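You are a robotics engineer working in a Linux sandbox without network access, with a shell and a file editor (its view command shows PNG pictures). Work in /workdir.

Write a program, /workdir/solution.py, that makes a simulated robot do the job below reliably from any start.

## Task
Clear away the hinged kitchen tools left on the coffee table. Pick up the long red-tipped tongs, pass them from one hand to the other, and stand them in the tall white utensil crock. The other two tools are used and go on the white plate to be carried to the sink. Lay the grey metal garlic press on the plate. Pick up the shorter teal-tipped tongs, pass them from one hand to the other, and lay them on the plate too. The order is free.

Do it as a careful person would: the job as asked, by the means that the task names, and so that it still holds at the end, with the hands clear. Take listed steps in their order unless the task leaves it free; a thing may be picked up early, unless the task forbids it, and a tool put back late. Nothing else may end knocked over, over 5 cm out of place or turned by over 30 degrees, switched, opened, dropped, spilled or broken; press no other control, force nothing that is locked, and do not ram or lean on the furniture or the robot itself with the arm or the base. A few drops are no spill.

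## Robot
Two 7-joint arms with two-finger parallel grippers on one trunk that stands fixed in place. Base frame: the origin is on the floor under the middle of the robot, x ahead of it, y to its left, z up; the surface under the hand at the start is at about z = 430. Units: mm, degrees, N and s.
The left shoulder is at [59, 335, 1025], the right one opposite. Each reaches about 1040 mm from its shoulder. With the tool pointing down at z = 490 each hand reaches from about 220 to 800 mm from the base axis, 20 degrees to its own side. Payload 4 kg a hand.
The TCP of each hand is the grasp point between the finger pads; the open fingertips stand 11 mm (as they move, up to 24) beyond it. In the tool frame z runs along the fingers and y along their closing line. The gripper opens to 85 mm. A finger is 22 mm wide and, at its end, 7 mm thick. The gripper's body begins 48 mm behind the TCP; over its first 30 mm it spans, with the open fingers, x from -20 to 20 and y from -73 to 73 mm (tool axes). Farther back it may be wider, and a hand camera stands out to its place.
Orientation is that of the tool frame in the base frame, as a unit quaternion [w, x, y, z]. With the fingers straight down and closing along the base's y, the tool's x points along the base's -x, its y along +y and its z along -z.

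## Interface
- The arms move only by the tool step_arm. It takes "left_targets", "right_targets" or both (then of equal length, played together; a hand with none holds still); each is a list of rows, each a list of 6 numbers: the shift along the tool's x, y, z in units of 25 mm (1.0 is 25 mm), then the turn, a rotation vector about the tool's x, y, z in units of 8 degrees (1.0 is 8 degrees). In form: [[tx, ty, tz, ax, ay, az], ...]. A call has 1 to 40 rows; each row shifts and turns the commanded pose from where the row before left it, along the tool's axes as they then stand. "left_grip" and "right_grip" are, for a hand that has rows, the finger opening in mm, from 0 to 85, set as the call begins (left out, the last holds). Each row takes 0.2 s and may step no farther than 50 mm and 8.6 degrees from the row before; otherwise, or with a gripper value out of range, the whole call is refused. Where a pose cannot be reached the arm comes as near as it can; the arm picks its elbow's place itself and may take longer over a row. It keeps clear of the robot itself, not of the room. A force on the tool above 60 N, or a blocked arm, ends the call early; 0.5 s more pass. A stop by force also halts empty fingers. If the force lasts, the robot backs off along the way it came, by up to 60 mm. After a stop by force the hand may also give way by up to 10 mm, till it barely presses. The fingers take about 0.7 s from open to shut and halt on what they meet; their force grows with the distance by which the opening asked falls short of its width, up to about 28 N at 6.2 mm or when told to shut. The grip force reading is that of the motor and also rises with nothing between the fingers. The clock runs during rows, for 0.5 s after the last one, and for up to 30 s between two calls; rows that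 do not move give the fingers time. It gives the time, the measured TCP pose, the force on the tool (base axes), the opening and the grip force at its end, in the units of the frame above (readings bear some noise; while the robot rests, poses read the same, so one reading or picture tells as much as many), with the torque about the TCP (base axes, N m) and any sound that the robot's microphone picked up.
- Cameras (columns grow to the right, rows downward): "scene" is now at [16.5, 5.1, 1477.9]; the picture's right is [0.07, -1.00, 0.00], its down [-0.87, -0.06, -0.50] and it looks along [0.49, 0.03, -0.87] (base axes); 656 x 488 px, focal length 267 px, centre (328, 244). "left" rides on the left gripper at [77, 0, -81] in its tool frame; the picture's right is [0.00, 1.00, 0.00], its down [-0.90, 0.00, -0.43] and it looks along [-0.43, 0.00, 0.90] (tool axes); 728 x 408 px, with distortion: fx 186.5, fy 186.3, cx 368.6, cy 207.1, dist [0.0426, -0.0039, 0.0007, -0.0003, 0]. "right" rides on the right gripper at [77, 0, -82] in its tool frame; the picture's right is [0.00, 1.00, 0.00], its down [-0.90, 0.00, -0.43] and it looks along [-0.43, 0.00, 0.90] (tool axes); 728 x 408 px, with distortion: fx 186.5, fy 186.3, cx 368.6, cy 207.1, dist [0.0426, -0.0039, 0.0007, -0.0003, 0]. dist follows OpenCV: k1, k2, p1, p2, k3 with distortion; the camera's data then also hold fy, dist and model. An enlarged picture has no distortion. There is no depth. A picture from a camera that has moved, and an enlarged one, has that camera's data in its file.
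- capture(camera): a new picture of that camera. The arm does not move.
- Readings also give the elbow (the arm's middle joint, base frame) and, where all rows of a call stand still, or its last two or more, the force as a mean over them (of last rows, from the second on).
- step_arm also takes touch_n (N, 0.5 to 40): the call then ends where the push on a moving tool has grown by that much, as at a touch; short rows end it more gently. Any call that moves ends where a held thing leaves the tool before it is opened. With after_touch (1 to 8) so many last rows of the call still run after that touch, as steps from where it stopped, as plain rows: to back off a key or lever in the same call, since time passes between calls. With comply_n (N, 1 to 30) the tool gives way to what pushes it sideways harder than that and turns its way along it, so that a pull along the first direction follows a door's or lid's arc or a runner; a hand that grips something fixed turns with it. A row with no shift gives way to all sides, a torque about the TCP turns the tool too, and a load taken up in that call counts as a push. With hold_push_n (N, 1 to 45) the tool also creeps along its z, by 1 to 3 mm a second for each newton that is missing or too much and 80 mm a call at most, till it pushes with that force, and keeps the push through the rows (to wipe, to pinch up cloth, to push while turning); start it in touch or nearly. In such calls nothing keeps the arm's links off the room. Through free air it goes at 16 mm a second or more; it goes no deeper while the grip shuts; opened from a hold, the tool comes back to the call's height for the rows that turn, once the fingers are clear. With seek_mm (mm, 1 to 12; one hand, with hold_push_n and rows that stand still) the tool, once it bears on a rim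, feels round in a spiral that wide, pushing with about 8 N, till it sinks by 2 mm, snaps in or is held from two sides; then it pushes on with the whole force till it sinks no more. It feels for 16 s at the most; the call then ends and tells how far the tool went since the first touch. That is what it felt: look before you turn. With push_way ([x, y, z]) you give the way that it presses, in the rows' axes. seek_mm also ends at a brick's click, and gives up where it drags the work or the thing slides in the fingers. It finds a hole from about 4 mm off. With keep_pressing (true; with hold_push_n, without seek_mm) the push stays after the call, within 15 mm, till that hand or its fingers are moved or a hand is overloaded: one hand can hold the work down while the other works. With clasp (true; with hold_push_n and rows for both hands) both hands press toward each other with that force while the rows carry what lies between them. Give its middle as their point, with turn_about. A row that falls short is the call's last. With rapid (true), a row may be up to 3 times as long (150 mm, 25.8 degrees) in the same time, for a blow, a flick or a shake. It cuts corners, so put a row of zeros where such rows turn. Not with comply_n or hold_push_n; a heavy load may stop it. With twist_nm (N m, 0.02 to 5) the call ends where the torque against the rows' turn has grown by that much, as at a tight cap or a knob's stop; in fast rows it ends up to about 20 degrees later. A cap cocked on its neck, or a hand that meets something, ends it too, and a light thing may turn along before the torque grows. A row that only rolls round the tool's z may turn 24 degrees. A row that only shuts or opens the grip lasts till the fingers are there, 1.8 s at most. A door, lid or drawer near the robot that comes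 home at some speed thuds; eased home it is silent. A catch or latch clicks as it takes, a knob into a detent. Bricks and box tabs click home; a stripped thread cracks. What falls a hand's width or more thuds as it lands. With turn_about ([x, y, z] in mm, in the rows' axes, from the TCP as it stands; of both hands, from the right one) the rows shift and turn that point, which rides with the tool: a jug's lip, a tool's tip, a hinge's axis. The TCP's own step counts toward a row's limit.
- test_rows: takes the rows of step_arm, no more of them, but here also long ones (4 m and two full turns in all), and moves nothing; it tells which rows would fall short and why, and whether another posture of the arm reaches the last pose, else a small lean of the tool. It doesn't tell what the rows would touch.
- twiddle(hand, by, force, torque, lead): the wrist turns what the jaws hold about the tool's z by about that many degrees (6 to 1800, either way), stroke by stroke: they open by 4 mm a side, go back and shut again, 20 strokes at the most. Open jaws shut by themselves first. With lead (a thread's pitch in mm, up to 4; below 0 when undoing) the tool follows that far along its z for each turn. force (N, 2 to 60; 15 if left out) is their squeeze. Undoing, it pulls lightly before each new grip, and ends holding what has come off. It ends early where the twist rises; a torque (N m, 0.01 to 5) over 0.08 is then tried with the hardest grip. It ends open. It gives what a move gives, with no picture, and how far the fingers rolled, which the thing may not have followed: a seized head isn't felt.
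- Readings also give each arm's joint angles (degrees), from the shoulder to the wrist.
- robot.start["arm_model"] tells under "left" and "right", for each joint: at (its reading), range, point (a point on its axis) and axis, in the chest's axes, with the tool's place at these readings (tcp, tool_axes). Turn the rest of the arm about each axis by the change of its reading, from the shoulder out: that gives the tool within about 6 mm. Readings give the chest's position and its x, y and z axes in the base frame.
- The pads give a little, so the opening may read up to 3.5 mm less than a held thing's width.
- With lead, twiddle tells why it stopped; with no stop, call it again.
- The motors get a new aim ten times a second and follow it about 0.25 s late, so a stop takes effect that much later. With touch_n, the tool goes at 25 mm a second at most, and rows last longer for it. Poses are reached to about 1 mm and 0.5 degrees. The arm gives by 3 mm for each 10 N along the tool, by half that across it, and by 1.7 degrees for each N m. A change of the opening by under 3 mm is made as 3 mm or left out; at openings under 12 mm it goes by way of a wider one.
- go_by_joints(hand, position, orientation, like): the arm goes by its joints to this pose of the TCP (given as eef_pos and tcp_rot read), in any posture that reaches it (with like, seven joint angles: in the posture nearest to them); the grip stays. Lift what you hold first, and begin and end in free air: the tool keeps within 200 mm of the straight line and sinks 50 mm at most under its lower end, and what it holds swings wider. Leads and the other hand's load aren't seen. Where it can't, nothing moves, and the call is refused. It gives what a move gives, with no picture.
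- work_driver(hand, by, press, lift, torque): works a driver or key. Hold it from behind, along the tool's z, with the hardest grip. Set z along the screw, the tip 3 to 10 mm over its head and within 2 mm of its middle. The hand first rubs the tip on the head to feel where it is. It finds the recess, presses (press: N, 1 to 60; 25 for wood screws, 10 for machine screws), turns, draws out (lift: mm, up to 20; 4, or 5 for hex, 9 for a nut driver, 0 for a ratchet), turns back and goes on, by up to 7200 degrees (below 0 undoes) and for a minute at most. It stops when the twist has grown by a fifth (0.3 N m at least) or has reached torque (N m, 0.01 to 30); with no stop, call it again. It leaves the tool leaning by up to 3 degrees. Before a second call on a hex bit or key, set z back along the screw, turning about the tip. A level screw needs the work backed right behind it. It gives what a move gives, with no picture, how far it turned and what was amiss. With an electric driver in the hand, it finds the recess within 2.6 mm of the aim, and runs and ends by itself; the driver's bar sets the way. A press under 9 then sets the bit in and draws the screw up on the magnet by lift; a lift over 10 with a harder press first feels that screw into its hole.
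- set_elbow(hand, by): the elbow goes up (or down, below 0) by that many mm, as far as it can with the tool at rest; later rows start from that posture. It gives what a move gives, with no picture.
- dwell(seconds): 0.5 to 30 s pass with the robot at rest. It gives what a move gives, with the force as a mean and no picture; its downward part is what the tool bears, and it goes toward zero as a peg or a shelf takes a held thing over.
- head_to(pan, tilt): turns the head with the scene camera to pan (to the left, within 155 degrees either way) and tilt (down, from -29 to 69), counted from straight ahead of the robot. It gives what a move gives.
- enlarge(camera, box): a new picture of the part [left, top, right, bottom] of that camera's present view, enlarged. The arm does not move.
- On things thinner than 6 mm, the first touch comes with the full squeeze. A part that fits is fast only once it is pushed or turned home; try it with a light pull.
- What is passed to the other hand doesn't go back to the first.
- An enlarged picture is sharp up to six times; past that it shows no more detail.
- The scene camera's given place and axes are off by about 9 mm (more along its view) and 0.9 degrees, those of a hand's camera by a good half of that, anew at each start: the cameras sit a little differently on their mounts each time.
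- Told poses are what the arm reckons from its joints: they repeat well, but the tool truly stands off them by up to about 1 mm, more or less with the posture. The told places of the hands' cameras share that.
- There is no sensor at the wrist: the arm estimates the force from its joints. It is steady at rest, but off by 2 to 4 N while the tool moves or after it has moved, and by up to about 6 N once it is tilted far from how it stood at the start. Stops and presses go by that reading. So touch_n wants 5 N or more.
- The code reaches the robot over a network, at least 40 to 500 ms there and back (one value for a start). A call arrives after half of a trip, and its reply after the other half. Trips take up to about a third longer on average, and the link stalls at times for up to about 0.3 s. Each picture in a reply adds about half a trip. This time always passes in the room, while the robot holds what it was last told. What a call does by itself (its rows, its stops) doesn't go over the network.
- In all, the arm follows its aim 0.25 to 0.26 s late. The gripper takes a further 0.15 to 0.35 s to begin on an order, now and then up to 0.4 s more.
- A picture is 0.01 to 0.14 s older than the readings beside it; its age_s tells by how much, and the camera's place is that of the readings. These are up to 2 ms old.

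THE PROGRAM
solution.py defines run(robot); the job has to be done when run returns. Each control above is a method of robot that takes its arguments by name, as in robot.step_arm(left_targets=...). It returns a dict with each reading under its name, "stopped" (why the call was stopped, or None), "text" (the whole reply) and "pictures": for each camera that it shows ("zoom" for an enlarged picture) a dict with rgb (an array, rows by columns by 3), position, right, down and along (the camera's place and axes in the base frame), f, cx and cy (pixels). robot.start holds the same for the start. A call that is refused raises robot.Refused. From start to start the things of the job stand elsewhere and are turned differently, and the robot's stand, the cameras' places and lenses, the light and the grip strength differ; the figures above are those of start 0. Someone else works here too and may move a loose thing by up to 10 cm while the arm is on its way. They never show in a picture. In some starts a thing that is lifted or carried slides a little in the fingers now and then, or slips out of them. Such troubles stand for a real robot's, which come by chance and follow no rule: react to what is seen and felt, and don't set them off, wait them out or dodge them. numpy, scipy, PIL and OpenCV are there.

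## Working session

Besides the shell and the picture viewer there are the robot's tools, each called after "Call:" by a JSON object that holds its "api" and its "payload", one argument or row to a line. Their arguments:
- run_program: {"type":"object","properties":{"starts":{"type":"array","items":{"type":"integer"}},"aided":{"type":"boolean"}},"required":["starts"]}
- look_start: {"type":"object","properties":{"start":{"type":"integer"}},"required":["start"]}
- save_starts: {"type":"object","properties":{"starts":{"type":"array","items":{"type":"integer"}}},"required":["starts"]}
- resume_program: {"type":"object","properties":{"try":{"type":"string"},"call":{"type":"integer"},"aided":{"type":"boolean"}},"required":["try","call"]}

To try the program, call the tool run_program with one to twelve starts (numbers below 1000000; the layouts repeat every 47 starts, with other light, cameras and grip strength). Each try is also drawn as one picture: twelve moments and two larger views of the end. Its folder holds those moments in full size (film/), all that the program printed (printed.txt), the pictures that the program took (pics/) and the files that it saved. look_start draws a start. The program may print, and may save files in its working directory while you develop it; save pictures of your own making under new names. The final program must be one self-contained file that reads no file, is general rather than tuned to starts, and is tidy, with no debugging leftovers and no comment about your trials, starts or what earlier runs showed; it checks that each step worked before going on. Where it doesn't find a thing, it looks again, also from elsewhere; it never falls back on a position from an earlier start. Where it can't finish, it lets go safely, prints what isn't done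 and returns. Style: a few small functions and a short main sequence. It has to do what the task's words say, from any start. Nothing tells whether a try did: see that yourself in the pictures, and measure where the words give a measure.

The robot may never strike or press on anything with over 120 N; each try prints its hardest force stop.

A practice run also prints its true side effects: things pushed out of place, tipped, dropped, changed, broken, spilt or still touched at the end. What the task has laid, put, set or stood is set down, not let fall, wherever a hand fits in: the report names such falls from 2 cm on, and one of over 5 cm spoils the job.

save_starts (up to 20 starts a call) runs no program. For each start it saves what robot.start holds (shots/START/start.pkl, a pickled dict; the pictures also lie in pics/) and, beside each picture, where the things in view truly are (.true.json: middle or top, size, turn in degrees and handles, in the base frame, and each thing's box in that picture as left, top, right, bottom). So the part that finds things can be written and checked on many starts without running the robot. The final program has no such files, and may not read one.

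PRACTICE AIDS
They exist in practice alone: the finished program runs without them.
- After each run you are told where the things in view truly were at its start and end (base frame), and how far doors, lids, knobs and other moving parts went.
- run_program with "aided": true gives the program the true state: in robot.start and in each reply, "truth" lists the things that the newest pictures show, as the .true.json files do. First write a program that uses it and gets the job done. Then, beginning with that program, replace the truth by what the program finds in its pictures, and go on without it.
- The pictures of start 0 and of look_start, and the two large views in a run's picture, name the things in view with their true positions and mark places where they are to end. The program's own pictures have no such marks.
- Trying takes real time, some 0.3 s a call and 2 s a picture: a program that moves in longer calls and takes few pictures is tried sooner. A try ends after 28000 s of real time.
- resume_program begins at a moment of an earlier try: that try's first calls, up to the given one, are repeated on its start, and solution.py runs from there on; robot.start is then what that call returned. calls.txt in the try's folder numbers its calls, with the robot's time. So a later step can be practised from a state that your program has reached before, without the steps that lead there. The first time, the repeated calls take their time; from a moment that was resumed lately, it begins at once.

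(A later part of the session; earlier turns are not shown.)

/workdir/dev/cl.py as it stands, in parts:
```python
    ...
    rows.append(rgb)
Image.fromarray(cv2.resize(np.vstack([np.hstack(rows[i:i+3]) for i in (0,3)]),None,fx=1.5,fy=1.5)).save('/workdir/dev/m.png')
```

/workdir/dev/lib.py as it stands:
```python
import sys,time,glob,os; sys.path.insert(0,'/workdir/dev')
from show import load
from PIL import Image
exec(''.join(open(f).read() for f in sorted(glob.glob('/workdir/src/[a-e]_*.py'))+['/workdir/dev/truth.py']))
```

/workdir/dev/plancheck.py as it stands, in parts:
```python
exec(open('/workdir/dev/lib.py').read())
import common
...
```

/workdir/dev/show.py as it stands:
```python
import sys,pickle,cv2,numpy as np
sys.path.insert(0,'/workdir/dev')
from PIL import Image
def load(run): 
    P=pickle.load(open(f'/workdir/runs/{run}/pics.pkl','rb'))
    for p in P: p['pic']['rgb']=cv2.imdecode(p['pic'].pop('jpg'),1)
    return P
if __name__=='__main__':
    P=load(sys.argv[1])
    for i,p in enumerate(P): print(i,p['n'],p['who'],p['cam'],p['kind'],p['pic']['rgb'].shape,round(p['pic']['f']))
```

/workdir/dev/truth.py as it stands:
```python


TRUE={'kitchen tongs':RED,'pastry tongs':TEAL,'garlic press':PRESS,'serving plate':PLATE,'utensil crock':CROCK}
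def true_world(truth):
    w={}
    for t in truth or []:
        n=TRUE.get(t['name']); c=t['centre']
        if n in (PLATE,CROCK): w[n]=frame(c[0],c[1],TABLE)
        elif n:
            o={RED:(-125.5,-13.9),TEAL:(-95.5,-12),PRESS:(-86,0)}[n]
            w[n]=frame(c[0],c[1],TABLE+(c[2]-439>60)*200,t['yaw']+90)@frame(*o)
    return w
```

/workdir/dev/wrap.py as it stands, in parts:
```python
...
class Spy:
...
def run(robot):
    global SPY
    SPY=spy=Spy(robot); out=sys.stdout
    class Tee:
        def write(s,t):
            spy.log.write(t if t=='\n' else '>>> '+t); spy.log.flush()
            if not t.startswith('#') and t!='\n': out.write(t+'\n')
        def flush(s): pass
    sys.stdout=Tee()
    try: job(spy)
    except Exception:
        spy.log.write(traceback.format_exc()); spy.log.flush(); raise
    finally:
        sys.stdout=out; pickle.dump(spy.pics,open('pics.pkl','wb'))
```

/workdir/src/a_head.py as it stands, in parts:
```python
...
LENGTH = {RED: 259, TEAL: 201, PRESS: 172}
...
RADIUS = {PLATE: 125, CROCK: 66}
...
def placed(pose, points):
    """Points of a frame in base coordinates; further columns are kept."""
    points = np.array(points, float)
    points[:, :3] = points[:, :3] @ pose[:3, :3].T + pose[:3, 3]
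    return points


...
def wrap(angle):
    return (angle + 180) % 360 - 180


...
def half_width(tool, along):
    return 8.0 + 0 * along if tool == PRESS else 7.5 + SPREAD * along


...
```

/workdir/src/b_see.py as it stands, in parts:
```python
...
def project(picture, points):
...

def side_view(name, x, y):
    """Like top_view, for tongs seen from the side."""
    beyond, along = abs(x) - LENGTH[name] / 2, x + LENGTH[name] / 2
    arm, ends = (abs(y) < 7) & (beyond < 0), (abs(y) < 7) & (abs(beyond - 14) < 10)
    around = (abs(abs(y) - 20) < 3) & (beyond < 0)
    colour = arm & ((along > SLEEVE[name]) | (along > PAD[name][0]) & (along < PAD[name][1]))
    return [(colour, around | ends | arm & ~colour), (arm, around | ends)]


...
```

Call:
{"api": "run_program", "payload": {
  "starts": [21,32,25,3],
  "aided": true
}}

```text
start 21: the program ran to its end; ended at 394 s after 227 calls; force stops 0; side effects: none; picture: runs/011_start21/film.png
truly, at the start (base frame, mm): kitchen tongs middle [774.0, 154.0, 439.0], turned -87.0 degrees; utensil crock middle [798.0, 4.0, 515.0], turned 46.0 degrees; garlic press middle [606.0, -25.0, 442.0], turned -67.0 degrees; serving plate middle [820.0, -257.0, 442.0], turned -94.0 degrees; pastry tongs middle [725.0, 253.0, 439.0], turned 86.0 degrees
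truly, at the end (base frame, mm): kitchen tongs middle [784.0, -22.0, 557.0], turned 124.0 degrees; utensil crock middle [798.0, 4.0, 515.0], turned 47.0 degrees; serving plate middle [820.0, -257.0, 442.0], turned -94.0 degrees; pastry tongs middle [821.0, -246.0, 460.0], turned -96.0 degrees; book Country Kitchens middle [640.0, 475.0, 442.0], turned 84.0 degrees
truly, parts that move: pastry tongs arm turns from 0 (shut) to 14 (open) degrees: -0 at the start, -0 to 13.5 on the way, -0 at the end; garlic press lever turns from 0 (shut) to 150 (open) degrees: -0 at the start, -0 to -0 on the way, -0 at the end; kitchen tongs arm turns from 0 (shut) to 14 (open) degrees: -0 at the start, -0 to 13.5 on the way, -0 at the end

 
0.67 0.80 0.89 0.79 0.55 0.63 0.19
 
|
 
red 5,-4,0
 
tea 11,-3,-2
 
gar -439,853,-175
 
pla -6,3
 
cro 0,-2
 
| tall
 
[[895, 250], [871, 466]]
 
flat
 
209
 
gar
 
0.52
 
moved
 
215
 
err
 
-555,993,149
 
gar
 
0.49
 
moved
 
107
 
err
 
-565,918,123
 
gar
 
0.40
 
moved
 
155
 
err
 
-437,887,147
 
gar
 
0.48
 
moved
 
108
 
err
 
-447,809,123
the garlic press does not stay in place
 
scene
 
0.67 0.79 0.89 0.79 0.55 0.63 0.19
 
|
 
red 5,-4,0
 
tea 11,-3,-2
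 
gar -439,853,-175
 
pla -6,3
 
cro 0,-2
 
| tall
 
[[894, 250], [871, 466]]
 
flat
 
211
 
tea
 
0.77
 
moved
 
13
 
err
 
2,2,0
 
tea
 
0.73
 
moved
 
0.0
 
err
 
2,2,0
 
[-127.    0.   14.]
 
a0
 
pla
 
0.68
 
moved
 
20
 
err
 
2,0
 
scene
 
0.67 0.56 0.89 0.77 0.54 0.41 0.54
 
|
 
red -5,-0,0
 
tea -3,10,0
 
gar -447,860,-176
 
pla -16,7
 
cro -10,4
 
| tall
 
[[885, 255], [861, 470]]
 
flat
 
211
 
red
 
0.76
 
moved
 
6
 
err
 
1,-2,0
 
red
 
0.73
 
moved
 
2
 
err
 
3,-2,0
 
scene
 
0.90 0.56 0.89 0.76 0.55 0.42 0.55
 
|
 
red -1,6,0
 
tea 3,8,0
 
gar -441,858,-176
 
pla -10,7
 
cro -4,2
 
| tall
 
[[891, 253], [867, 469]]
 
flat
 
218
 
red
 
0.72
 
moved
 
10
 
err
 
-5,0,2
 
red
 
0.66
 
moved
 
2
 
err
 
-5,-2,2
 
[-132.    0.   23.]
 
a-2
 
cro
 
0.60
 
moved
 
6
 
err
 
-2,-4
 
[15. -0. -4.]
 
a145
 
scene
 
0.27 0.56 0.89 0.76 0.54 0.42 0.55
 
|
 
red up
 
tea 1,2,0
 
gar -445,852,-176
 
pla -14,1
 
cro -8,-4
 
| tall
 
[[887, 247], [863, 463]]
 
flat
 
210
 
gar
 
0.53
 
moved
 
215
 
err
 
?
 
gar
 
0.50
 
moved
 
107
 
err
 
?
 
gar
 
0.41
 
moved
 
158
 
err
 
?
 
gar
 
0.46
 
moved
 
106
 
err
 
?
the garlic press does not stay in place
 
scene
 
0.28 0.56 0.89 0.77 0.53 0.42 0.55
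 
|
 
red up
 
tea 1,2,0
 
gar ?
 
pla -14,1
 
cro -8,-4
 
| tall
 
[[887, 247], [863, 463]]
 
flat
 
210
 
gar
 
0.52
 
moved
 
215
 
err
 
?
 
gar
 
0.51
 
moved
 
107
 
err
 
?
 
gar
 
0.41
 
moved
 
149
 
err
 
?
 
gar
 
0.48
 
moved
 
108
 
err
 
?
the garlic press does not stay in place
 
scene
 
0.28 0.56 0.89 0.77 0.54 0.42 0.55
 
|
 
red up
 
tea -1,2,0
 
gar ?
 
pla -14,1
 
cro -8,-4
 
| tall
 
[[887, 247], [863, 463]]
 
flat
 
208
 
gar
 
0.53
 
moved
 
215
 
err
 
?
 
gar
 
0.51
 
moved
 
103
 
err
 
?
 
gar
 
0.40
 
moved
 
157
 
err
 
?
 
gar
 
0.54
 
moved
 
149
 
err
 
?
the garlic press does not stay in place
 
scene
 
0.27 0.56 0.89 0.76 0.53 0.42 0.55
 
|
 
red up
 
tea -1,2,0
 
gar ?
 
pla -14,1
 
cro -8,-4
 
| tall
 
[[887, 247], [864, 463]]
 
flat
 
210
Not done: garlic press

start 32: the program ran to its end; ended at 405 s after 221 calls; force stops 0; side effects: none; picture: runs/011_start32/film.png
truly, at the start (base frame, mm): kitchen tongs middle [794.0, 117.0, 439.0], turned -5.0 degrees; utensil crock middle [913.0, -213.0, 515.0], turned -174.0 degrees; garlic press middle [650.0, -111.0, 442.0], turned -91.0 degrees; serving plate middle [700.0, -295.0, 442.0], turned 0.0 degrees; pastry tongs middle [604.0, 57.0, 439.0], turned -15.0 degrees; pastry tongs arm middle [632.0, 52.0, 439.0], turned to -0.0 degrees (shut 0.0, open 14.0)
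truly, at the end (base frame, mm): kitchen tongs middle [892.0, -234.0, 557.0], turned 106.0 degrees; utensil crock middle [913.0, -213.0, 515.0], turned -174.0 degrees; garlic press middle [701.0, -323.0, 453.0], turned -90.0 degrees; serving plate middle [700.0, -295.0, 442.0], turned 0.0 degrees; pastry tongs middle [687.0, -245.0, 461.0], turned -87.0 degrees; book Country Kitchens middle [640.0, 395.0, 442.0], turned 84.0 degrees; garlic press lever middle [682.0, -323.0, 466.0], turned to -0.0 degrees (shut 0.0, open 150.0); pastry tongs arm middle [691.0, -273.0, 458.0], turned to -0.0 degrees (shut 0.0, open 14.0)
truly, parts that move: pastry tongs arm turns from 0 (shut) to 14 (open) degrees: -0 at the start, -0 to 13.5 on the way, -0 at the end; garlic press lever turns from 0 (shut) to 150 (open) degrees: -0 at the start, -0 to 0.1 on the way, -0 at the end; kitchen tongs arm turns from 0 (shut) to 14 (open) degrees: -0 at the start, -0 to 13.5 on the way, -0 at the end
 
scene
 
0.88 0.88 0.87 0.80 0.56 0.04 0.06
 
|
 
red 6,-6,2
 
tea -1,-7,0
 
gar 4,-7,1
 
pla 2,-9
 
cro 9,-7
 
| tall
 
[[902, 173], [865, 389]]
 
flat
 
219
 
gar
 
0.89
 
moved
 
8
 
err
 
2,1,1
 
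gar
 
0.86
 
moved
 
2
 
err
 
0,1,1
the garlic press slipped out of the right hand
 
scene
 
0.88 0.88 0.90 0.80 0.56 0.03 0.06
 
|
 
red 4,2,2
 
tea -3,1,0
 
gar 2,1,-1
 
pla 0,-1
 
cro 7,-1
 
| tall
 
[[900, 181], [863, 397]]
 
flat
 
221
 
gar
 
0.88
 
moved
 
2
 
err
 
2,3,-1
 
gar
 
0.82
 
moved
 
5
 
err
 
0,1,1
 
pla
 
0.33
 
moved
 
4
 
err
 
-4,-1
 
scene
 
0.88 0.88 0.59 0.80 0.56 0.69 0.24
 
|
 
red 4,4,2
 
tea -3,3,0
 
gar -9,7,3
 
pla 0,1
 
cro 7,3
 
| tall
 
[[900, 183], [863, 399]]
 
flat
 
224
 
tea
 
0.70
 
moved
 
6
 
err
 
2,-0,0
 
tea
 
0.65
 
moved
 
2
 
err
 
2,-2,0
 
[-121.    0.   15.]
 
a2
 
pla
 
0.41
 
moved
 
8
 
err
 
-3,-0
 
scene
 
0.88 0.65 0.69 0.79 0.57 0.71 0.64
 
|
 
red 8,0,2
 
tea 9,1,-3
 
gar -5,3,0
 
pla 6,-3
 
cro 13,-1
 
| tall
 
[[905, 180], [869, 396]]
 
flat
 
222
 
red
 
0.78
 
moved
 
7
 
err
 
6,0,0
 
red
 
0.76
 
moved
 
2
 
err
 
6,-2,0
the red tongs slipped out of the left hand
 
scene
 
0.89 0.65 0.70 0.79 0.57 0.71 0.65
 
|
 
red 6,3,-1
 
tea 7,1,-3
 
gar -7,3,0
 
pla 4,-3
 
cro 11,-1
 
| tall
 
[[902, 179], [866, 396]]
 
flat
 
224
 
red
 
0.77
 
moved
 
2
 
err
 
5,1,-1
 
red
 
0.75
 
moved
 
2
 
err
 
5,-1,-1
 
scene
 
0.92 0.65 0.68 0.79 0.57 0.70 0.64
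 
|
 
red -2,3,1
 
tea 7,-1,-3
 
gar -7,1,0
 
pla 4,-5
 
cro 9,-3
 
| tall
 
[[901, 178], [866, 394]]
 
flat
 
222
 
red
 
0.73
 
moved
 
6
 
err
 
-8,2,1
 
red
 
0.64
 
moved
 
2
 
err
 
-8,-0,1
 
[-128.    0.   18.]
 
a-0
it found no way there; nothing moved
 
scene
 
0.84 0.66 0.68 0.78 0.57 0.70 0.63
 
|
 
red -3,-3,-1
 
tea 1,-3,-3
 
gar -13,-1,0
 
pla -2,-7
 
cro 3,-5
 
| tall
 
[[896, 176], [860, 393]]
 
flat
 
222
 
red
 
0.64
 
moved
 
7
 
err
 
-0,-3,1
 
red
 
0.67
 
moved
 
2
 
err
 
1,-4,1
 
scene
 
0.93 0.66 0.67 0.79 0.57 0.71 0.63
 
|
 
red -3,-1,0
 
tea 3,-1,-3
 
gar -9,1,3
 
pla 0,-7
 
cro 7,-5
 
| tall
 
[[898, 177], [863, 393]]
 
flat
 
220
 
red
 
0.57
 
moved
 
4
 
err
 
1,1,0
 
red
 
0.57
 
moved
 
2
 
err
 
1,3,0
 
cro
 
0.62
 
moved
 
13
 
err
 
-1,-7
 
[32. -0. 11.]
 
a162
 
scene
 
0.30 0.66 0.67 0.78 0.48 0.71 0.62
 
|
 
red up
 
tea 5,1,-3
 
gar -5,3,3
 
pla 4,-3
 
cro 11,-3
 
| tall
 
[[903, 179], [866, 395]]
 
flat
 
220
All three tools are cleared away.

start 25: the program ran to its end; ended at 379 s after 226 calls; force stops 0; side effects: none; picture: runs/011_start25/film.png
truly, at the start (base frame, mm): kitchen tongs middle [738.0, 225.0, 439.0], turned 0.0 degrees; utensil crock middle [907.0, 120.0, 515.0], turned -41.0 degrees; garlic press middle [868.0, -92.0, 442.0], turned -46.0 degrees; serving plate middle [603.0, -208.0, 442.0], turned -98.0 degrees; pastry tongs middle [599.0, 258.0, 439.0], turned 97.0 degrees; pastry tongs arm middle [593.0, 286.0, 439.0], turned to -0.0 degrees (shut 0.0, open 14.0)
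truly, at the end (base frame, mm): kitchen tongs middle [895.0, 92.0, 557.0], turned 128.0 degrees; utensil crock middle [907.0, 120.0, 515.0], turned -41.0 degrees; garlic press middle [601.0, -241.0, 453.0], turned -99.0 degrees; serving plate middle [603.0, -208.0, 442.0], turned -98.0 degrees; pastry tongs middle [606.0, -172.0, 460.0], turned -98.0 degrees; book Country Kitchens middle [673.0, 510.0, 442.0], turned 84.0 degrees; garlic press lever middle [582.0, -238.0, 466.0], turned to -0.0 degrees (shut 0.0, open 150.0); pastry tongs arm middle [604.0, -200.0, 458.0], turned to -0.0 degrees (shut 0.0, open 14.0)
truly, parts that move: pastry tongs arm turns from 0 (shut) to 14 (open) degrees: -0 at the start, -0 to 13.5 on the way, -0 at the end; garlic press lever turns from 0 (shut) to 150 (open) degrees: -0 at the start, -0 to -0 on the way, -0 at the end; kitchen tongs arm turns from 0 (shut) to 14 (open) degrees: -0 at the start, -0 to 13.5 on the way, -0 at the end
 
scene
 
0.91 0.75 0.90 0.84 0.56 0.03 0.03
 
|
 
red 4,1,0
 
tea 3,-1,-1
 
gar 16,0,1
 
pla 7,-6
 
cro 9,2
 
| tall
 
[[927, 291], [900, 512]]
 
flat
 
209
 
gar
 
0.90
 
moved
 
17
 
err
 
2,3,-1
 
gar
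 
0.91
 
moved
 
0.0
 
err
 
2,3,-1
 
scene
 
0.91 0.74 0.95 0.84 0.56 0.03 0.03
 
|
 
red -10,3,0
 
tea -11,1,-1
 
gar -6,1,0
 
pla -7,-2
 
cro -5,4
 
| tall
 
[[913, 293], [886, 515]]
 
flat
 
208
 
gar
 
0.95
 
moved
 
6
 
err
 
-2,-3,0
 
gar
 
0.94
 
moved
 
3
 
err
 
-4,-1,0
 
pla
 
0.49
 
moved
 
6
 
err
 
3,-8
no way to lay the garlic press down
 
scene
 
0.92 0.74 0.95 0.84 0.55 0.03 0.03
 
|
 
red -6,-1,0
 
tea -7,1,2
 
gar -3,-3,0
 
pla -3,-6
 
cro -1,0
 
| tall
 
[[917, 290], [890, 511]]
 
flat
 
212
 
gar
 
0.95
 
moved
 
0.0
 
err
 
-3,-3,0
 
gar
 
0.94
 
moved
 
2
 
err
 
-3,-1,0
 
pla
 
0.48
 
moved
 
6
 
err
 
3,-8
no way to lay the garlic press down
 
scene
 
0.91 0.74 0.95 0.84 0.55 0.03 0.03
 
|
 
red -6,-1,0
 
tea -7,1,2
 
gar -3,-2,0
 
pla -3,-6
 
cro -1,0
 
| tall
 
[[917, 290], [891, 511]]
 
flat
 
212
 
tea
 
0.78
 
moved
 
8
 
err
 
-1,4,0
 
tea
 
0.80
 
moved
 
2
 
err
 
1,4,0
 
[-125.    0.   18.]
 
a0
 
pla
 
0.59
 
moved
 
6
 
err
 
1,3
 
scene
 
0.92 0.63 0.96 0.83 0.55 0.35 0.63
 
|
 
red 0,3,0
 
tea 5,-2,-1
 
gar 3,0,0
 
pla 3,-4
 
cro 5,4
 
| tall
 
[[922, 292], [896, 514]]
 
flat
 
206
 
red
 
0.81
 
moved
 
8
 
err
 
8,3,0
 
red
 
0.79
 
moved
 
2
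 
err
 
8,1,0
 
scene
 
0.73 0.63 0.96 0.83 0.56 0.34 0.64
 
|
 
red 9,0,1
 
tea 13,-2,-1
 
gar 11,0,0
 
pla 11,-4
 
cro 11,4
 
| tall
 
[[930, 292], [904, 514]]
 
flat
 
213
 
red
 
0.81
 
moved
 
8
 
err
 
6,-3,-1
 
red
 
0.76
 
moved
 
9
 
err
 
6,-8,1
 
[-132.   -0.   18.]
 
a-0
 
cro
 
0.49
 
moved
 
15
 
err
 
2,-13
 
[ 22.  -0. -12.]
 
a145
 
scene
 
0.25 0.62 0.95 0.82 0.56 0.35 0.64
 
|
 
red up
 
tea 11,-6,-1
 
gar 9,-4,0
 
pla 9,-8
 
cro 9,0
 
| tall
 
[[927, 289], [901, 510]]
 
flat
 
209
 
gar
 
0.94
 
moved
 
14
 
err
 
-5,-4,0
 
gar
 
0.91
 
moved
 
4
 
err
 
-3,0,0
 
scene
 
0.25 0.63 0.95 0.82 0.56 0.34 0.64
 
|
 
red up
 
tea -3,-6,-1
 
gar -6,-3,0
 
pla -5,-8
 
cro -5,0
 
| tall
 
[[914, 289], [887, 511]]
 
flat
 
212
 
gar
 
0.95
 
moved
 
7
 
err
 
-2,3,0
 
gar
 
0.93
 
moved
 
2
 
err
 
-2,1,0
 
pla
 
0.59
 
moved
 
4
 
err
 
1,2
 
scene
 
0.25 0.59 0.55 0.81 0.56 0.58 0.60
 
|
 
red up
 
tea 1,1,-1
 
gar -11,5,3
 
pla -1,-2
 
cro -1,6
 
| tall
 
[[918, 295], [891, 516]]
 
flat
 
210
All three tools are cleared away.

start 3: the program ran to its end; ended at 233 s after 117 calls; force stops 0; side effects: none; picture: runs/011_start3/film.png
truly, at the start (base frame, mm): kitchen tongs middle [619.0, 281.0, 439.0], turned 174.0 degrees; utensil crock middle [859.0, 209.0, 515.0], turned -172.0 degrees; garlic press middle [611.0, 62.0, 442.0], turned 90.0 degrees; serving plate middle [713.0, -258.0, 442.0], turned -88.0 degrees; pastry tongs middle [479.0, 278.0, 439.0], turned -25.0 degrees
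truly, at the end (base frame, mm): kitchen tongs middle [841.0, 185.0, 557.0], turned 115.0 degrees; utensil crock middle [859.0, 209.0, 515.0], turned -172.0 degrees; garlic press middle [708.0, -227.0, 453.0], turned 95.0 degrees; serving plate middle [713.0, -258.0, 442.0], turned -88.0 degrees; pastry tongs middle [717.0, -276.0, 459.0], turned -73.0 degrees; book Country Kitchens middle [590.0, 562.0, 442.0], turned 84.0 degrees; pastry tongs arm middle [727.0, -302.0, 460.0], turned to -0.0 degrees (shut 0.0, open 14.0); succulent middle [800.0, 552.0, 482.0], turned 0.0 degrees; garlic press lever middle [727.0, -226.0, 466.0], turned to -0.0 degrees (shut 0.0, open 150.0)
truly, parts that move: pastry tongs arm turns from 0 (shut) to 14 (open) degrees: -0 at the start, -0 to 13.5 on the way, -0 at the end; kitchen tongs arm turns from 0 (shut) to 14 (open) degrees: -0 at the start, -0 to 13.5 on the way, -0 at the end; garlic press lever turns from 0 (shut) to 150 (open) degrees: -0 at the start, -0 to -0 on the way, -0 at the end
 
scene
 
0.88 0.80 0.89 0.87 0.62 0.04 0.08
 
|
 
red -13,16,0
 
tea -12,11,1
 
gar -11,14,0
 
pla -9,18
 
cro -13,15
 
| tall
 
[[826, 355], [794, 575], [661, 612]]
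 
flat
 
153
 
gar
 
0.93
 
moved
 
20
 
err
 
3,0,0
 
gar
 
0.92
 
moved
 
2
 
err
 
1,0,0
 
pla
 
0.41
 
moved
 
6
 
err
 
1,0
 
scene
 
0.88 0.80 0.89 0.87 0.62 0.87 0.21
 
|
 
red 1,2,0
 
tea 2,-3,1
 
gar -4,5,4
 
pla 5,4
 
cro 1,1
 
| tall
 
[[841, 341], [808, 561], [675, 605]]
 
flat
 
163
 
tea
 
0.67
 
moved
 
12
 
err
 
-7,-4,-1
 
tea
 
0.60
 
moved
 
0.0
 
err
 
-7,-4,-1
 
[-123.    0.   16.]
 
a-0
 
pla
 
0.55
 
moved
 
7
 
err
 
2,-0
 
scene
 
0.87 0.59 0.56 0.86 0.62 0.57 0.56
 
|
 
red -9,2,0
 
tea -3,6,-2
 
gar -14,3,-176
 
pla -3,2
 
cro -9,1
 
| tall
 
[[831, 341], [799, 560]]
 
flat
 
167
 
red
 
0.71
 
moved
 
10
 
err
 
-0,7,0
 
red
 
0.62
 
moved
 
2
 
err
 
-0,5,0
 
[-128.   -0.   18.]
 
a-0
 
cro
 
0.45
 
moved
 
2
 
err
 
-2,6
 
[ 5. -0.  3.]
 
a145
 
scene
 
0.26 0.58 0.57 0.87 0.62 0.55 0.56
 
|
 
red up
 
tea 7,12,-2
 
gar -6,9,-176
 
pla 5,8
 
cro -1,5
 
| tall
 
[[839, 346], [807, 565], [673, 606]]
 
flat
 
161
All three tools are cleared away.
```

```bash
cd /workdir && python3 - <<'E'
s=open('/workdir/dev/wrap.py').read()
a=s.index("    class Tee:"); b=s.index("    sys.stdout=Tee()")
s=s[:a]+'''    class Tee:
        buf=''
        def write(s,t):
            s.buf+=t
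            while '\\n' in s.buf:
                l,s.buf=s.buf.split('\\n',1); spy.log.write('>>> '+l+'\\n'); spy.log.flush()
                if not l.startswith('#'): out.write(l+'\\n')
        def flush(s): pass
'''+s[b:]
open('/workdir/dev/wrap.py','w').write(s)
E
cat > dev/draw.py <<'E'
# draw.py run:index ... : pictures with the matches drawn in
exec(open('/workdir/dev/lib.py').read())
def drawn(p):
    im=p['pic']['rgb'].copy()
    for name,view,*_,(sc,T) in p.get('match',[]):
        if name in RADIUS: pts=[(RADIUS[name]*np.cos(a),RADIUS[name]*np.sin(a),0) for a in np.linspace(0,6.28,30)]
        elif view=='side_view': pts=[(x,y,0) for x in np.linspace(-1,1,12)*LENGTH[name]/2 for y in(-9,9)]
        else: pts=[(x-LENGTH[name]/2,s*half_width(name,x),0) for x in np.linspace(0,LENGTH[name],10) for s in(1,-1)]
        uv=project(p['pic'],placed(T,pts)).round().astype(int)
        for q in uv: cv2.circle(im,tuple(map(int,q)),1,(0,255,0),-1)
        cv2.putText(im,'%s %.2f'%(name[:3],sc),tuple(map(int,np.clip(uv.mean(0),15,600))),0,.45,(255,255,0),1)
    return im
if __name__=='__main__':
    ims=[]
    for a in sys.argv[1:]:
        run,i=a.split(':'); P=load(run)
        if i.lstrip('-').isdigit(): ims.append(drawn(P[int(i)]))
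        else: ims+=[drawn(p) for p in P if i in p['who']]
    H=max(i.shape[0] for i in ims); W=max(i.shape[1] for i in ims)
    ims=[np.pad(i,((0,H-i.shape[0]),(0,W-i.shape[1]),(0,0))) for i in ims]
    if len(ims)%2: ims.append(ims[0]*0)
    Image.fromarray(np.vstack([np.hstack(ims[i:i+2]) for i in range(0,len(ims),2)])).save('/workdir/dev/m.png')
E
python3 dev/show.py 011_start21 | head -14; python3 dev/draw.py 011_start21:1 011_start21:7 011_start3:pass_over 011_start3:watch 011_start32:watch
```

```text
0 7 take_stock<take_stock<survey scene scene (488, 656, 3) 260
1 8 zoom<take_stock<take_stock<survey scene zoom (488, 656, 3) 637
2 9 zoom<take_stock<take_stock<survey scene zoom (488, 656, 3) 2083
3 12 approach<pick<clear_away right right (408, 728, 3) 186
4 15 approach<pick<clear_away right right (408, 728, 3) 186
5 22 lay<clear_away right right (408, 728, 3) 186
6 30 take_stock<take_stock<survey scene scene (488, 656, 3) 260
7 31 zoom<take_stock<take_stock<survey scene zoom (488, 656, 3) 637
8 32 zoom<take_stock<take_stock<survey scene zoom (488, 656, 3) 2083
9 35 approach<pick<clear_away left left (408, 728, 3) 186
10 38 approach<pick<clear_away left left (408, 728, 3) 186
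11 41 approach<pick<clear_away left left (408, 728, 3) 186
12 44 approach<pick<clear_away left left (408, 728, 3) 186
13 47 take_stock<take_stock<survey scene scene (488, 656, 3) 260
```

View /workdir/dev/m.png

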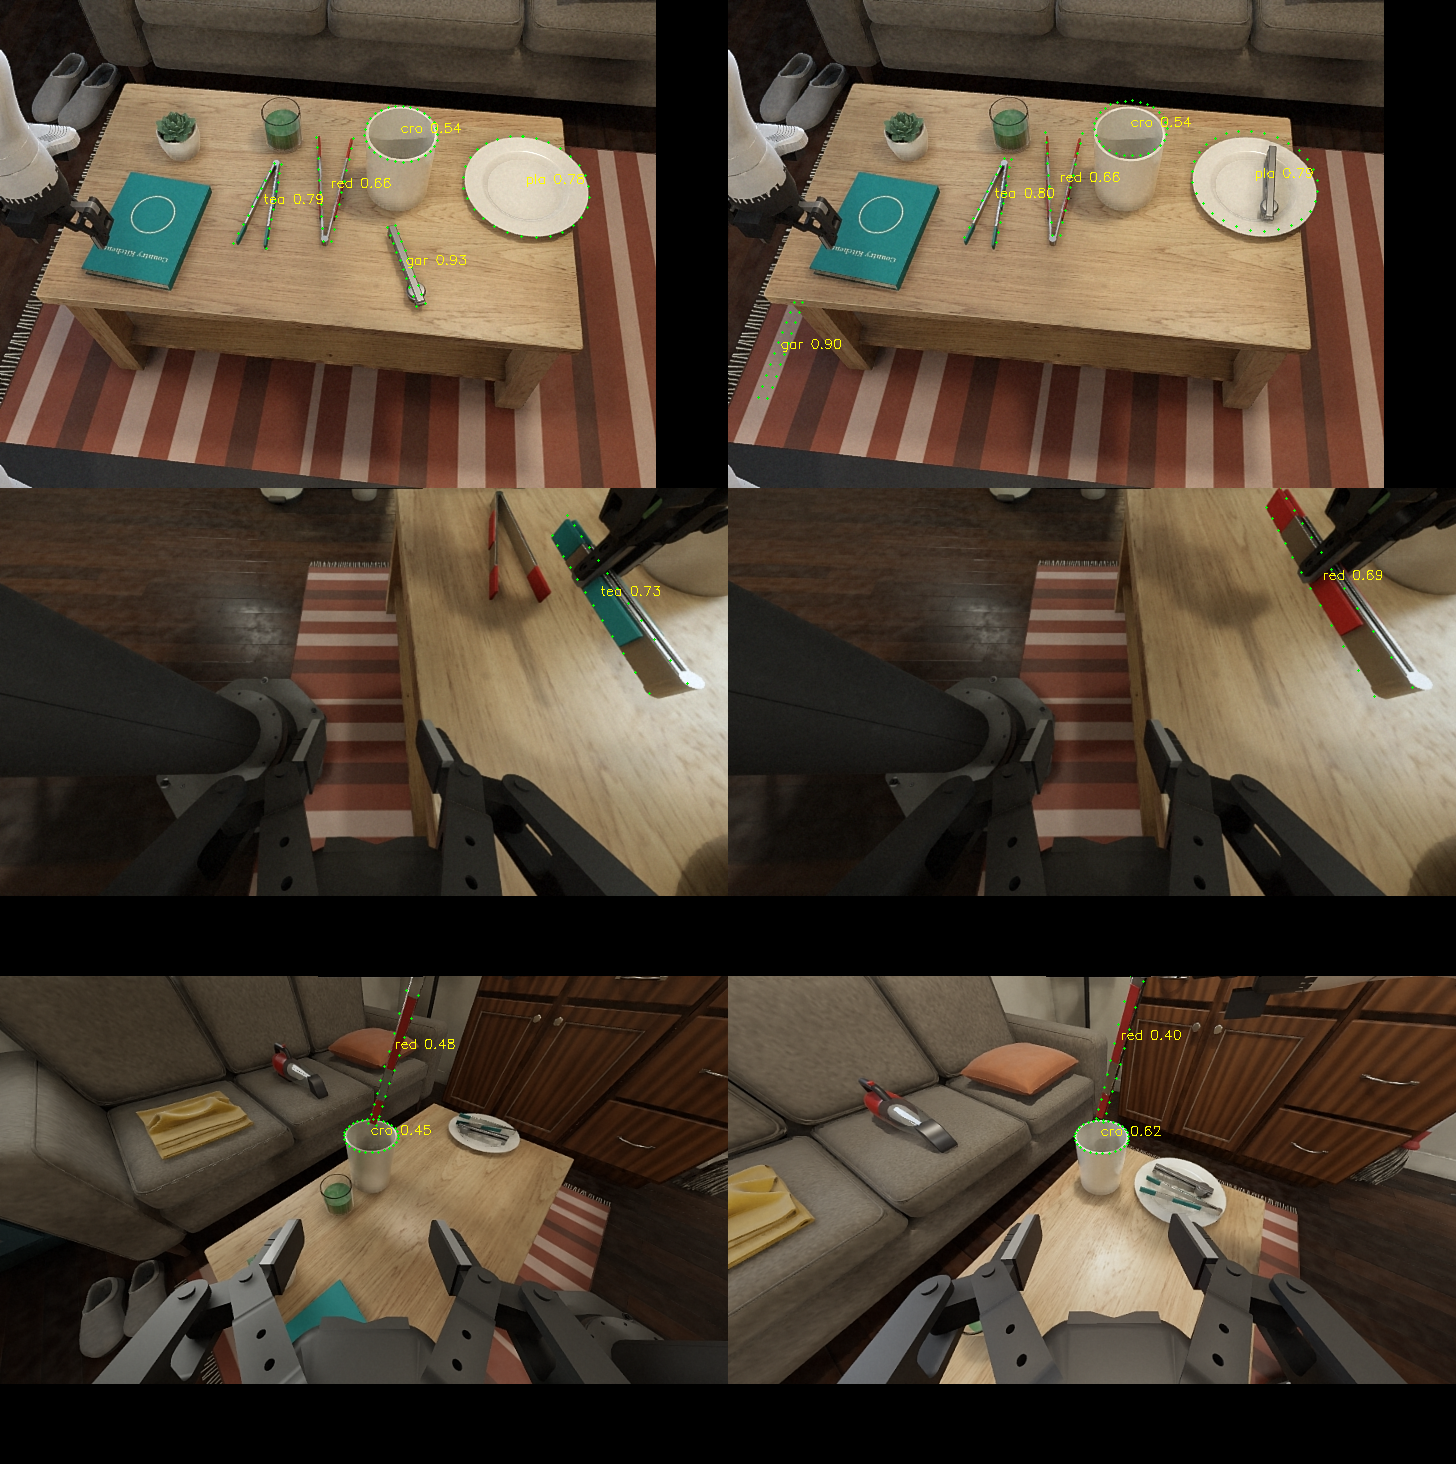

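```bash
cd /workdir && grep -n -B9 -A14 REFUSED runs/011_start32/log.txt | cut -c1-260 | grep -v '>>> *$' | head -40; grep -h "go_by_j" runs/011_*/log.txt | cut -c1-150
```

```text
173-149 step_ar follow<pass_over<clear_away                  t260 r n9 [589,-13,515,-90,-0,35] F[2,1,2] g60.4/0 q[2,89,-23,70,149,-23,117] IN[kit l -131,0,17 a-0 o14] r7
174-150 step_ar grip<pass_over<clear_away                    t262 r n1 [590,-14,515,-90,0,35] F[4,0,2] g12.4/33 q[2,89,-24,70,149,-22,117] IN[kit l -131,-0,17 a-0 o14] IN[kit r 19,-0,-7 a145 o14] r5
175-151 step_ar grip<release<pass_over<clear_away            t264 l n1 [590,98,528,90,0,0] F[1,1,1] g70.0/0 q[28,79,9,70,-16,32,-102] IN[kit r 19,-0,-7 a145 o14] r4
176-152 step_ar follow<release<pass_over<clear_away          t265 l n4 [590,98,607,90,0,0] F[2,1,1] g70.0/0 q[29,70,10,75,-16,37,-102] IN[kit r 19,-1,-7 a145 o14] r5
177-153 test_ro feasible<travel<park<pass_over<clear_away    l ok r1
178-154 step_ar follow<travel<park<pass_over                 t270 l n16 [448,460,722,0,0,-0] F[0,-0,-1] g70.0/0 q[-30,46,-16,114,30,24,-10] IN[kit r 18,0,-7 a145 o14] r11
179-155 test_ro feasible<travel<stand<clear_away             r right hand would fall short: row 21, 22, 23 (row 21: joint 5, 7 at its end (1 is at the shoulder); short by 10.0 mm and 4.0 degrees; another posture of the arm reaches the last pose) r1
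180-156 test_ro feasible<travel<stand<clear_away             r right hand would fall short: row 10, 11, 12 (row 10: joint 4 at its end (1 is at the shoulder); short by 4.0 mm and 2.0 degrees; another posture of the arm reaches the last pose) r1
181-157 step_ar follow<swing<travel<stand                    t273 r n5 [590,-14,705,-90,0,35] F[3,0,-0] g12.4/32 q[3,65,-20,84,147,-30,107] IN[kit r 19,-0,-7 a145 o14] r6
182:REFUSED go_by_joints swing<travel<stand<clear_away it found no way there; nothing moved
183->>> it found no way there; nothing moved
184-158 test_ro feasible<travel<lay<free_hands               r ok r1
185-159 step_ar follow<travel<lay<free_hands                 t278 r n18 [502,117,468,150,-0,35] F[1,1,-1] g12.4/33 q[44,110,-62,44,114,78,47] IN[kit r 19,-0,-7 a144 o14] r11
186-160 step_ar follow<lay<free_hands                        t280 r n20 [501,118,456,150,0,35] F[-1,2,0] g12.4/33 q[45,111,-63,41,115,78,48] STOP stopped in row 8 (right hand): the force on the tool changed by as much as was asked; the  | stopped in row 8 (rig
187-161 step_ar grip<release<lay<free_hands                  t282 r n1 [502,117,456,150,0,35] F[-1,3,-1] g38.4/0 q[45,111,-63,41,115,78,48] MOVED[kitchen tongs [594, 65, 450]->[601, 73, 439] y-122 t1] r3
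188-162 step_ar follow<release<lay<free_hands                t284 r n4 [469,136,524,150,0,35] F[-1,3,-0] g38.4/0 q[45,105,-64,52,113,85,43] r3
189-163 test_ro feasible<travel<park<free_hands              r ok r1
190-164 step_ar follow<travel<park<free_hands                t289 r n23 [451,-461,718,-0,0,-0] F[0,0,0] g38.4/0 q[-61,92,-91,112,92,91,-51] r8
191-165 step_ar follow<swing<park<free_hands                 t290 r n1 [451,-460,718,-0,0,-0] F[0,1,0] g38.4/0 q[-61,92,-90,112,92,91,-51] r2
192-166 go_by_j swing<park<free_hands                        t295 r n0 [451,-460,720,-0,0,0] F[1,1,1] g38.4/0 q[-27,46,-12,113,22,23,-2] r8
193-167 capture take_stock<take_stock<survey                 {'camera': 'scene'} r1
194-168 enlarge zoom<take_stock<take_stock<survey            {'camera': 'scene', 'box': [179, 176, 448, 332]} r1
195-169 enlarge zoom<take_stock<take_stock<survey            {'camera': 'scene', 'box': [373, 215, 448, 282]} r6
196->>> # STOCK>>>  >>> scene>>>  >>> 0.84 0.66 0.68 0.78 0.57 0.70 0.63>>>  >>> |>>>  >>> red -3,-3,-1>>>  >>> tea 1,-3,-3>>>  >>> gar -13,-1,0>>>  >>> pla -2,-7>>>  >>> cro 3,-5>>>  >>> | tall>>>  >>> [[896, 176], [860, 393]]>>>  >>> flat>>>  >>> 222
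169 go_by_j swing<park<free_hands                        t310 r n0 [450,-460,720,0,-0,0] F[0,0,0] g55.2/0 q[-26,46,-11,113,22,23,-2] r14
113 go_by_j swing<park<free_hands                        t192 r n0 [450,-460,720,0,-0,0] F[-2,-2,1] g38.0/0 q[-26,46,-10,114,20,22,0] r8
124 go_by_j swing<park<free_hands                        t213 l n0 [450,460,720,-0,0,0] F[2,-0,1] g19.9/0 q[-26,46,-11,114,22,23,-2] r8
REFUSED go_by_joints swing<travel<stand<clear_away it found no way there; nothing moved
166 go_by_j swing<park<free_hands                        t295 r n0 [451,-460,720,-0,0,0] F[1,1,1] g38.4/0 q[-27,46,-12,113,22,23,-2] r8
216 go_by_j swing<park<free_hands                        t399 r n0 [450,-460,720,0,-0,-0] F[1,0,0] g54.8/0 q[-26,46,-11,114,21,22,-1] r10
```

```bash
cd /workdir && for r in 009_start2 010_start6 010_start15 011_start21 011_start25 011_start3 011_start32; do echo $r; grep -E "r n[0-9]+ " runs/$r/log.txt | grep -E "pass_over|stand" | grep -v -E "grip<|release" | sed -E 's/ +/ /g; s/F\[[^]]*\] //; s/(q\[[^]]*\]).*/\1/' | cut -d' ' -f1,6- | tail -8 | tr '\n' ';'; echo; done
```

```text
009_start2
 r n10 [590,-15,521,90,-0,-35] g60.0/0 q[-6,94,-41,70,17,20,80]; r n17 [589,-63,588,-90,0,35] g60.0/0 q[-2,78,-21,80,-34,25,-60]; r n2 [590,-37,552,-90,0,35] g60.4/0 q[0,84,-22,75,-35,24,-60]; r n9 [590,-12,514,-90,0,35] g60.0/0 q[4,88,-21,70,-36,23,-61]; r n24 [783,48,878,28,-0,-69] g12.3/38 q[49,63,37,90,15,-40,-43]; r n9 [813,67,695,27,0,-69] g12.3/39 q[46,87,36,71,0,-41,-39]; r n20 [820,69,670,28,-0,-69] g12.3/39 q[45,91,36,67,-2,-41,-39]; r n5 [762,38,724,28,0,-69] g55.3/0 q[49,81,36,88,1,-52,-39];
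010_start6
 r n9 [589,-14,523,90,-0,-35] g60.4/0 q[-5,92,-38,71,8,20,87]; r n17 [589,-64,586,-90,0,35] g60.4/0 q[-2,79,-21,80,-35,25,-60]; r n2 [590,-39,550,-90,-0,35] g60.4/0 q[0,84,-21,75,-35,25,-60]; r n10 [589,-11,514,-90,-0,35] g60.4/0 q[4,89,-21,69,-36,24,-61]; r n25 [772,41,877,28,0,-69] g12.4/36 q[50,62,38,93,15,-42,-43]; r n9 [802,59,694,28,0,-69] g12.4/36 q[47,86,36,75,-1,-44,-39]; r n20 [808,64,667,28,-1,-69] g12.4/36 q[46,90,36,70,-3,-42,-38]; r n5 [750,32,722,28,-0,-69] g54.8/0 q[50,81,36,91,0,-53,-39];
010_start15
 r n9 [591,-15,521,90,0,-35] g60.5/0 q[-8,96,-45,70,30,22,71]; r n17 [590,-64,588,-90,0,35] g60.1/0 q[-3,79,-22,80,-34,25,-60]; r n2 [590,-37,551,-90,0,35] g60.1/0 q[0,84,-22,75,-34,24,-60]; r n9 [589,-12,513,-89,-0,35] g60.1/0 q[4,89,-21,69,-35,24,-61]; r n23 [868,-157,875,12,0,-69] g12.3/43 q[34,64,40,88,17,-39,-48]; r n8 [900,-148,694,13,-0,-69] g12.3/43 q[32,89,40,70,1,-40,-44]; r n20 [907,-146,670,13,-0,-69] g12.3/43 q[30,92,40,64,-2,-39,-42]; r n5 [842,-161,724,12,0,-69] g54.8/0 q[35,82,40,86,1,-50,-43];
011_start21
142 n2 [370,-80,590,90,0,-48] g60.5/0 q[2,81,-2,119,71,-49,26];144 n29 [590,-65,589,-90,-0,35] g60.5/0 q[-6,80,-27,79,159,-24,110];145 n2 [590,-39,551,-90,0,35] g60.5/0 q[-1,84,-24,75,149,-23,117];146 n9 [589,-13,514,-90,0,35] g60.5/0 q[2,89,-23,69,149,-23,117];154 n38 [725,-32,878,24,0,-69] g12.4/33 q[52,60,44,109,13,-54,-44];159 n3 [730,-29,881,24,0,-69] g12.4/33 q[52,60,44,108,14,-52,-44];160 n38 [749,-22,696,24,-0,-69] g12.4/33 q[49,85,38,94,-3,-58,-41];161 n20 [755,-19,674,24,-0,-69] g12.4/33 q[49,88,38,90,-5,-57,-41];
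011_start25
153 n2 [370,-80,591,90,0,-48] g60.0/0 q[-0,81,-4,119,70,-47,27];155 n29 [589,-65,587,-90,0,35] g60.0/0 q[13,76,6,80,-73,43,-38];156 n2 [591,-39,552,-90,0,35] g60.0/0 q[15,81,5,76,-74,41,-39];157 n10 [589,-13,515,-90,0,35] g60.0/0 q[17,86,4,70,-75,39,-40];164 n25 [853,86,879,28,0,-69] g13.3/42 q[30,64,5,69,5,-22,-9];169 n3 [849,76,872,27,-0,-69] g13.3/42 q[30,64,6,72,4,-25,-9];170 n38 [867,85,686,27,0,-69] g13.3/42 q[30,88,7,54,1,-30,-8];171 n20 [872,88,673,27,-0,-70] g13.3/42 q[30,90,7,50,0,-30,-7];
011_start3
 r n2 [369,-80,590,90,0,-48] g60.4/0 q[-21,88,-28,118,60,-20,49]; r n29 [590,-64,588,-90,0,35] g60.4/0 q[21,77,20,80,-84,53,-35]; r n2 [590,-38,552,-90,0,35] g60.4/0 q[23,82,20,76,-87,52,-36]; r n9 [590,-13,514,-90,0,35] g60.4/0 q[24,87,18,71,-88,49,-38];100 n26 [799,173,880,34,0,-69] g13.3/25 q[32,64,-5,70,-2,-23,5];105 n3 [794,173,892,35,-0,-69] g13.3/25 q[32,63,-4,71,-3,-23,6];106 n37 [812,184,709,34,-0,-69] g13.3/25 q[33,85,-4,54,-0,-29,4];107 n20 [820,190,676,34,-0,-69] g13.3/25 q[33,91,-4,47,0,-28,4];
011_start32
147 n29 [590,-65,588,-90,-0,35] g60.4/0 q[-6,80,-27,79,158,-24,111];148 n2 [591,-38,551,-90,-0,35] g60.4/0 q[-1,84,-23,74,149,-24,117];149 n9 [589,-13,515,-90,-0,35] g60.4/0 q[2,89,-23,70,149,-23,117];157 n5 [590,-14,705,-90,0,35] g12.4/32 q[3,65,-20,84,147,-30,107];201 n24 [842,-227,869,8,0,-84] g12.4/32 q[44,87,65,98,-7,-61,-65];206 n3 [828,-231,865,7,0,-85] g12.4/33 q[45,88,64,100,-11,-64,-64];207 n38 [850,-229,682,7,0,-85] g12.4/33 q[40,109,58,78,-32,-58,-53];208 n20 [855,-227,657,8,-0,-86] g12.4/33 q[39,111,58,72,-34,-57,-50];
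```

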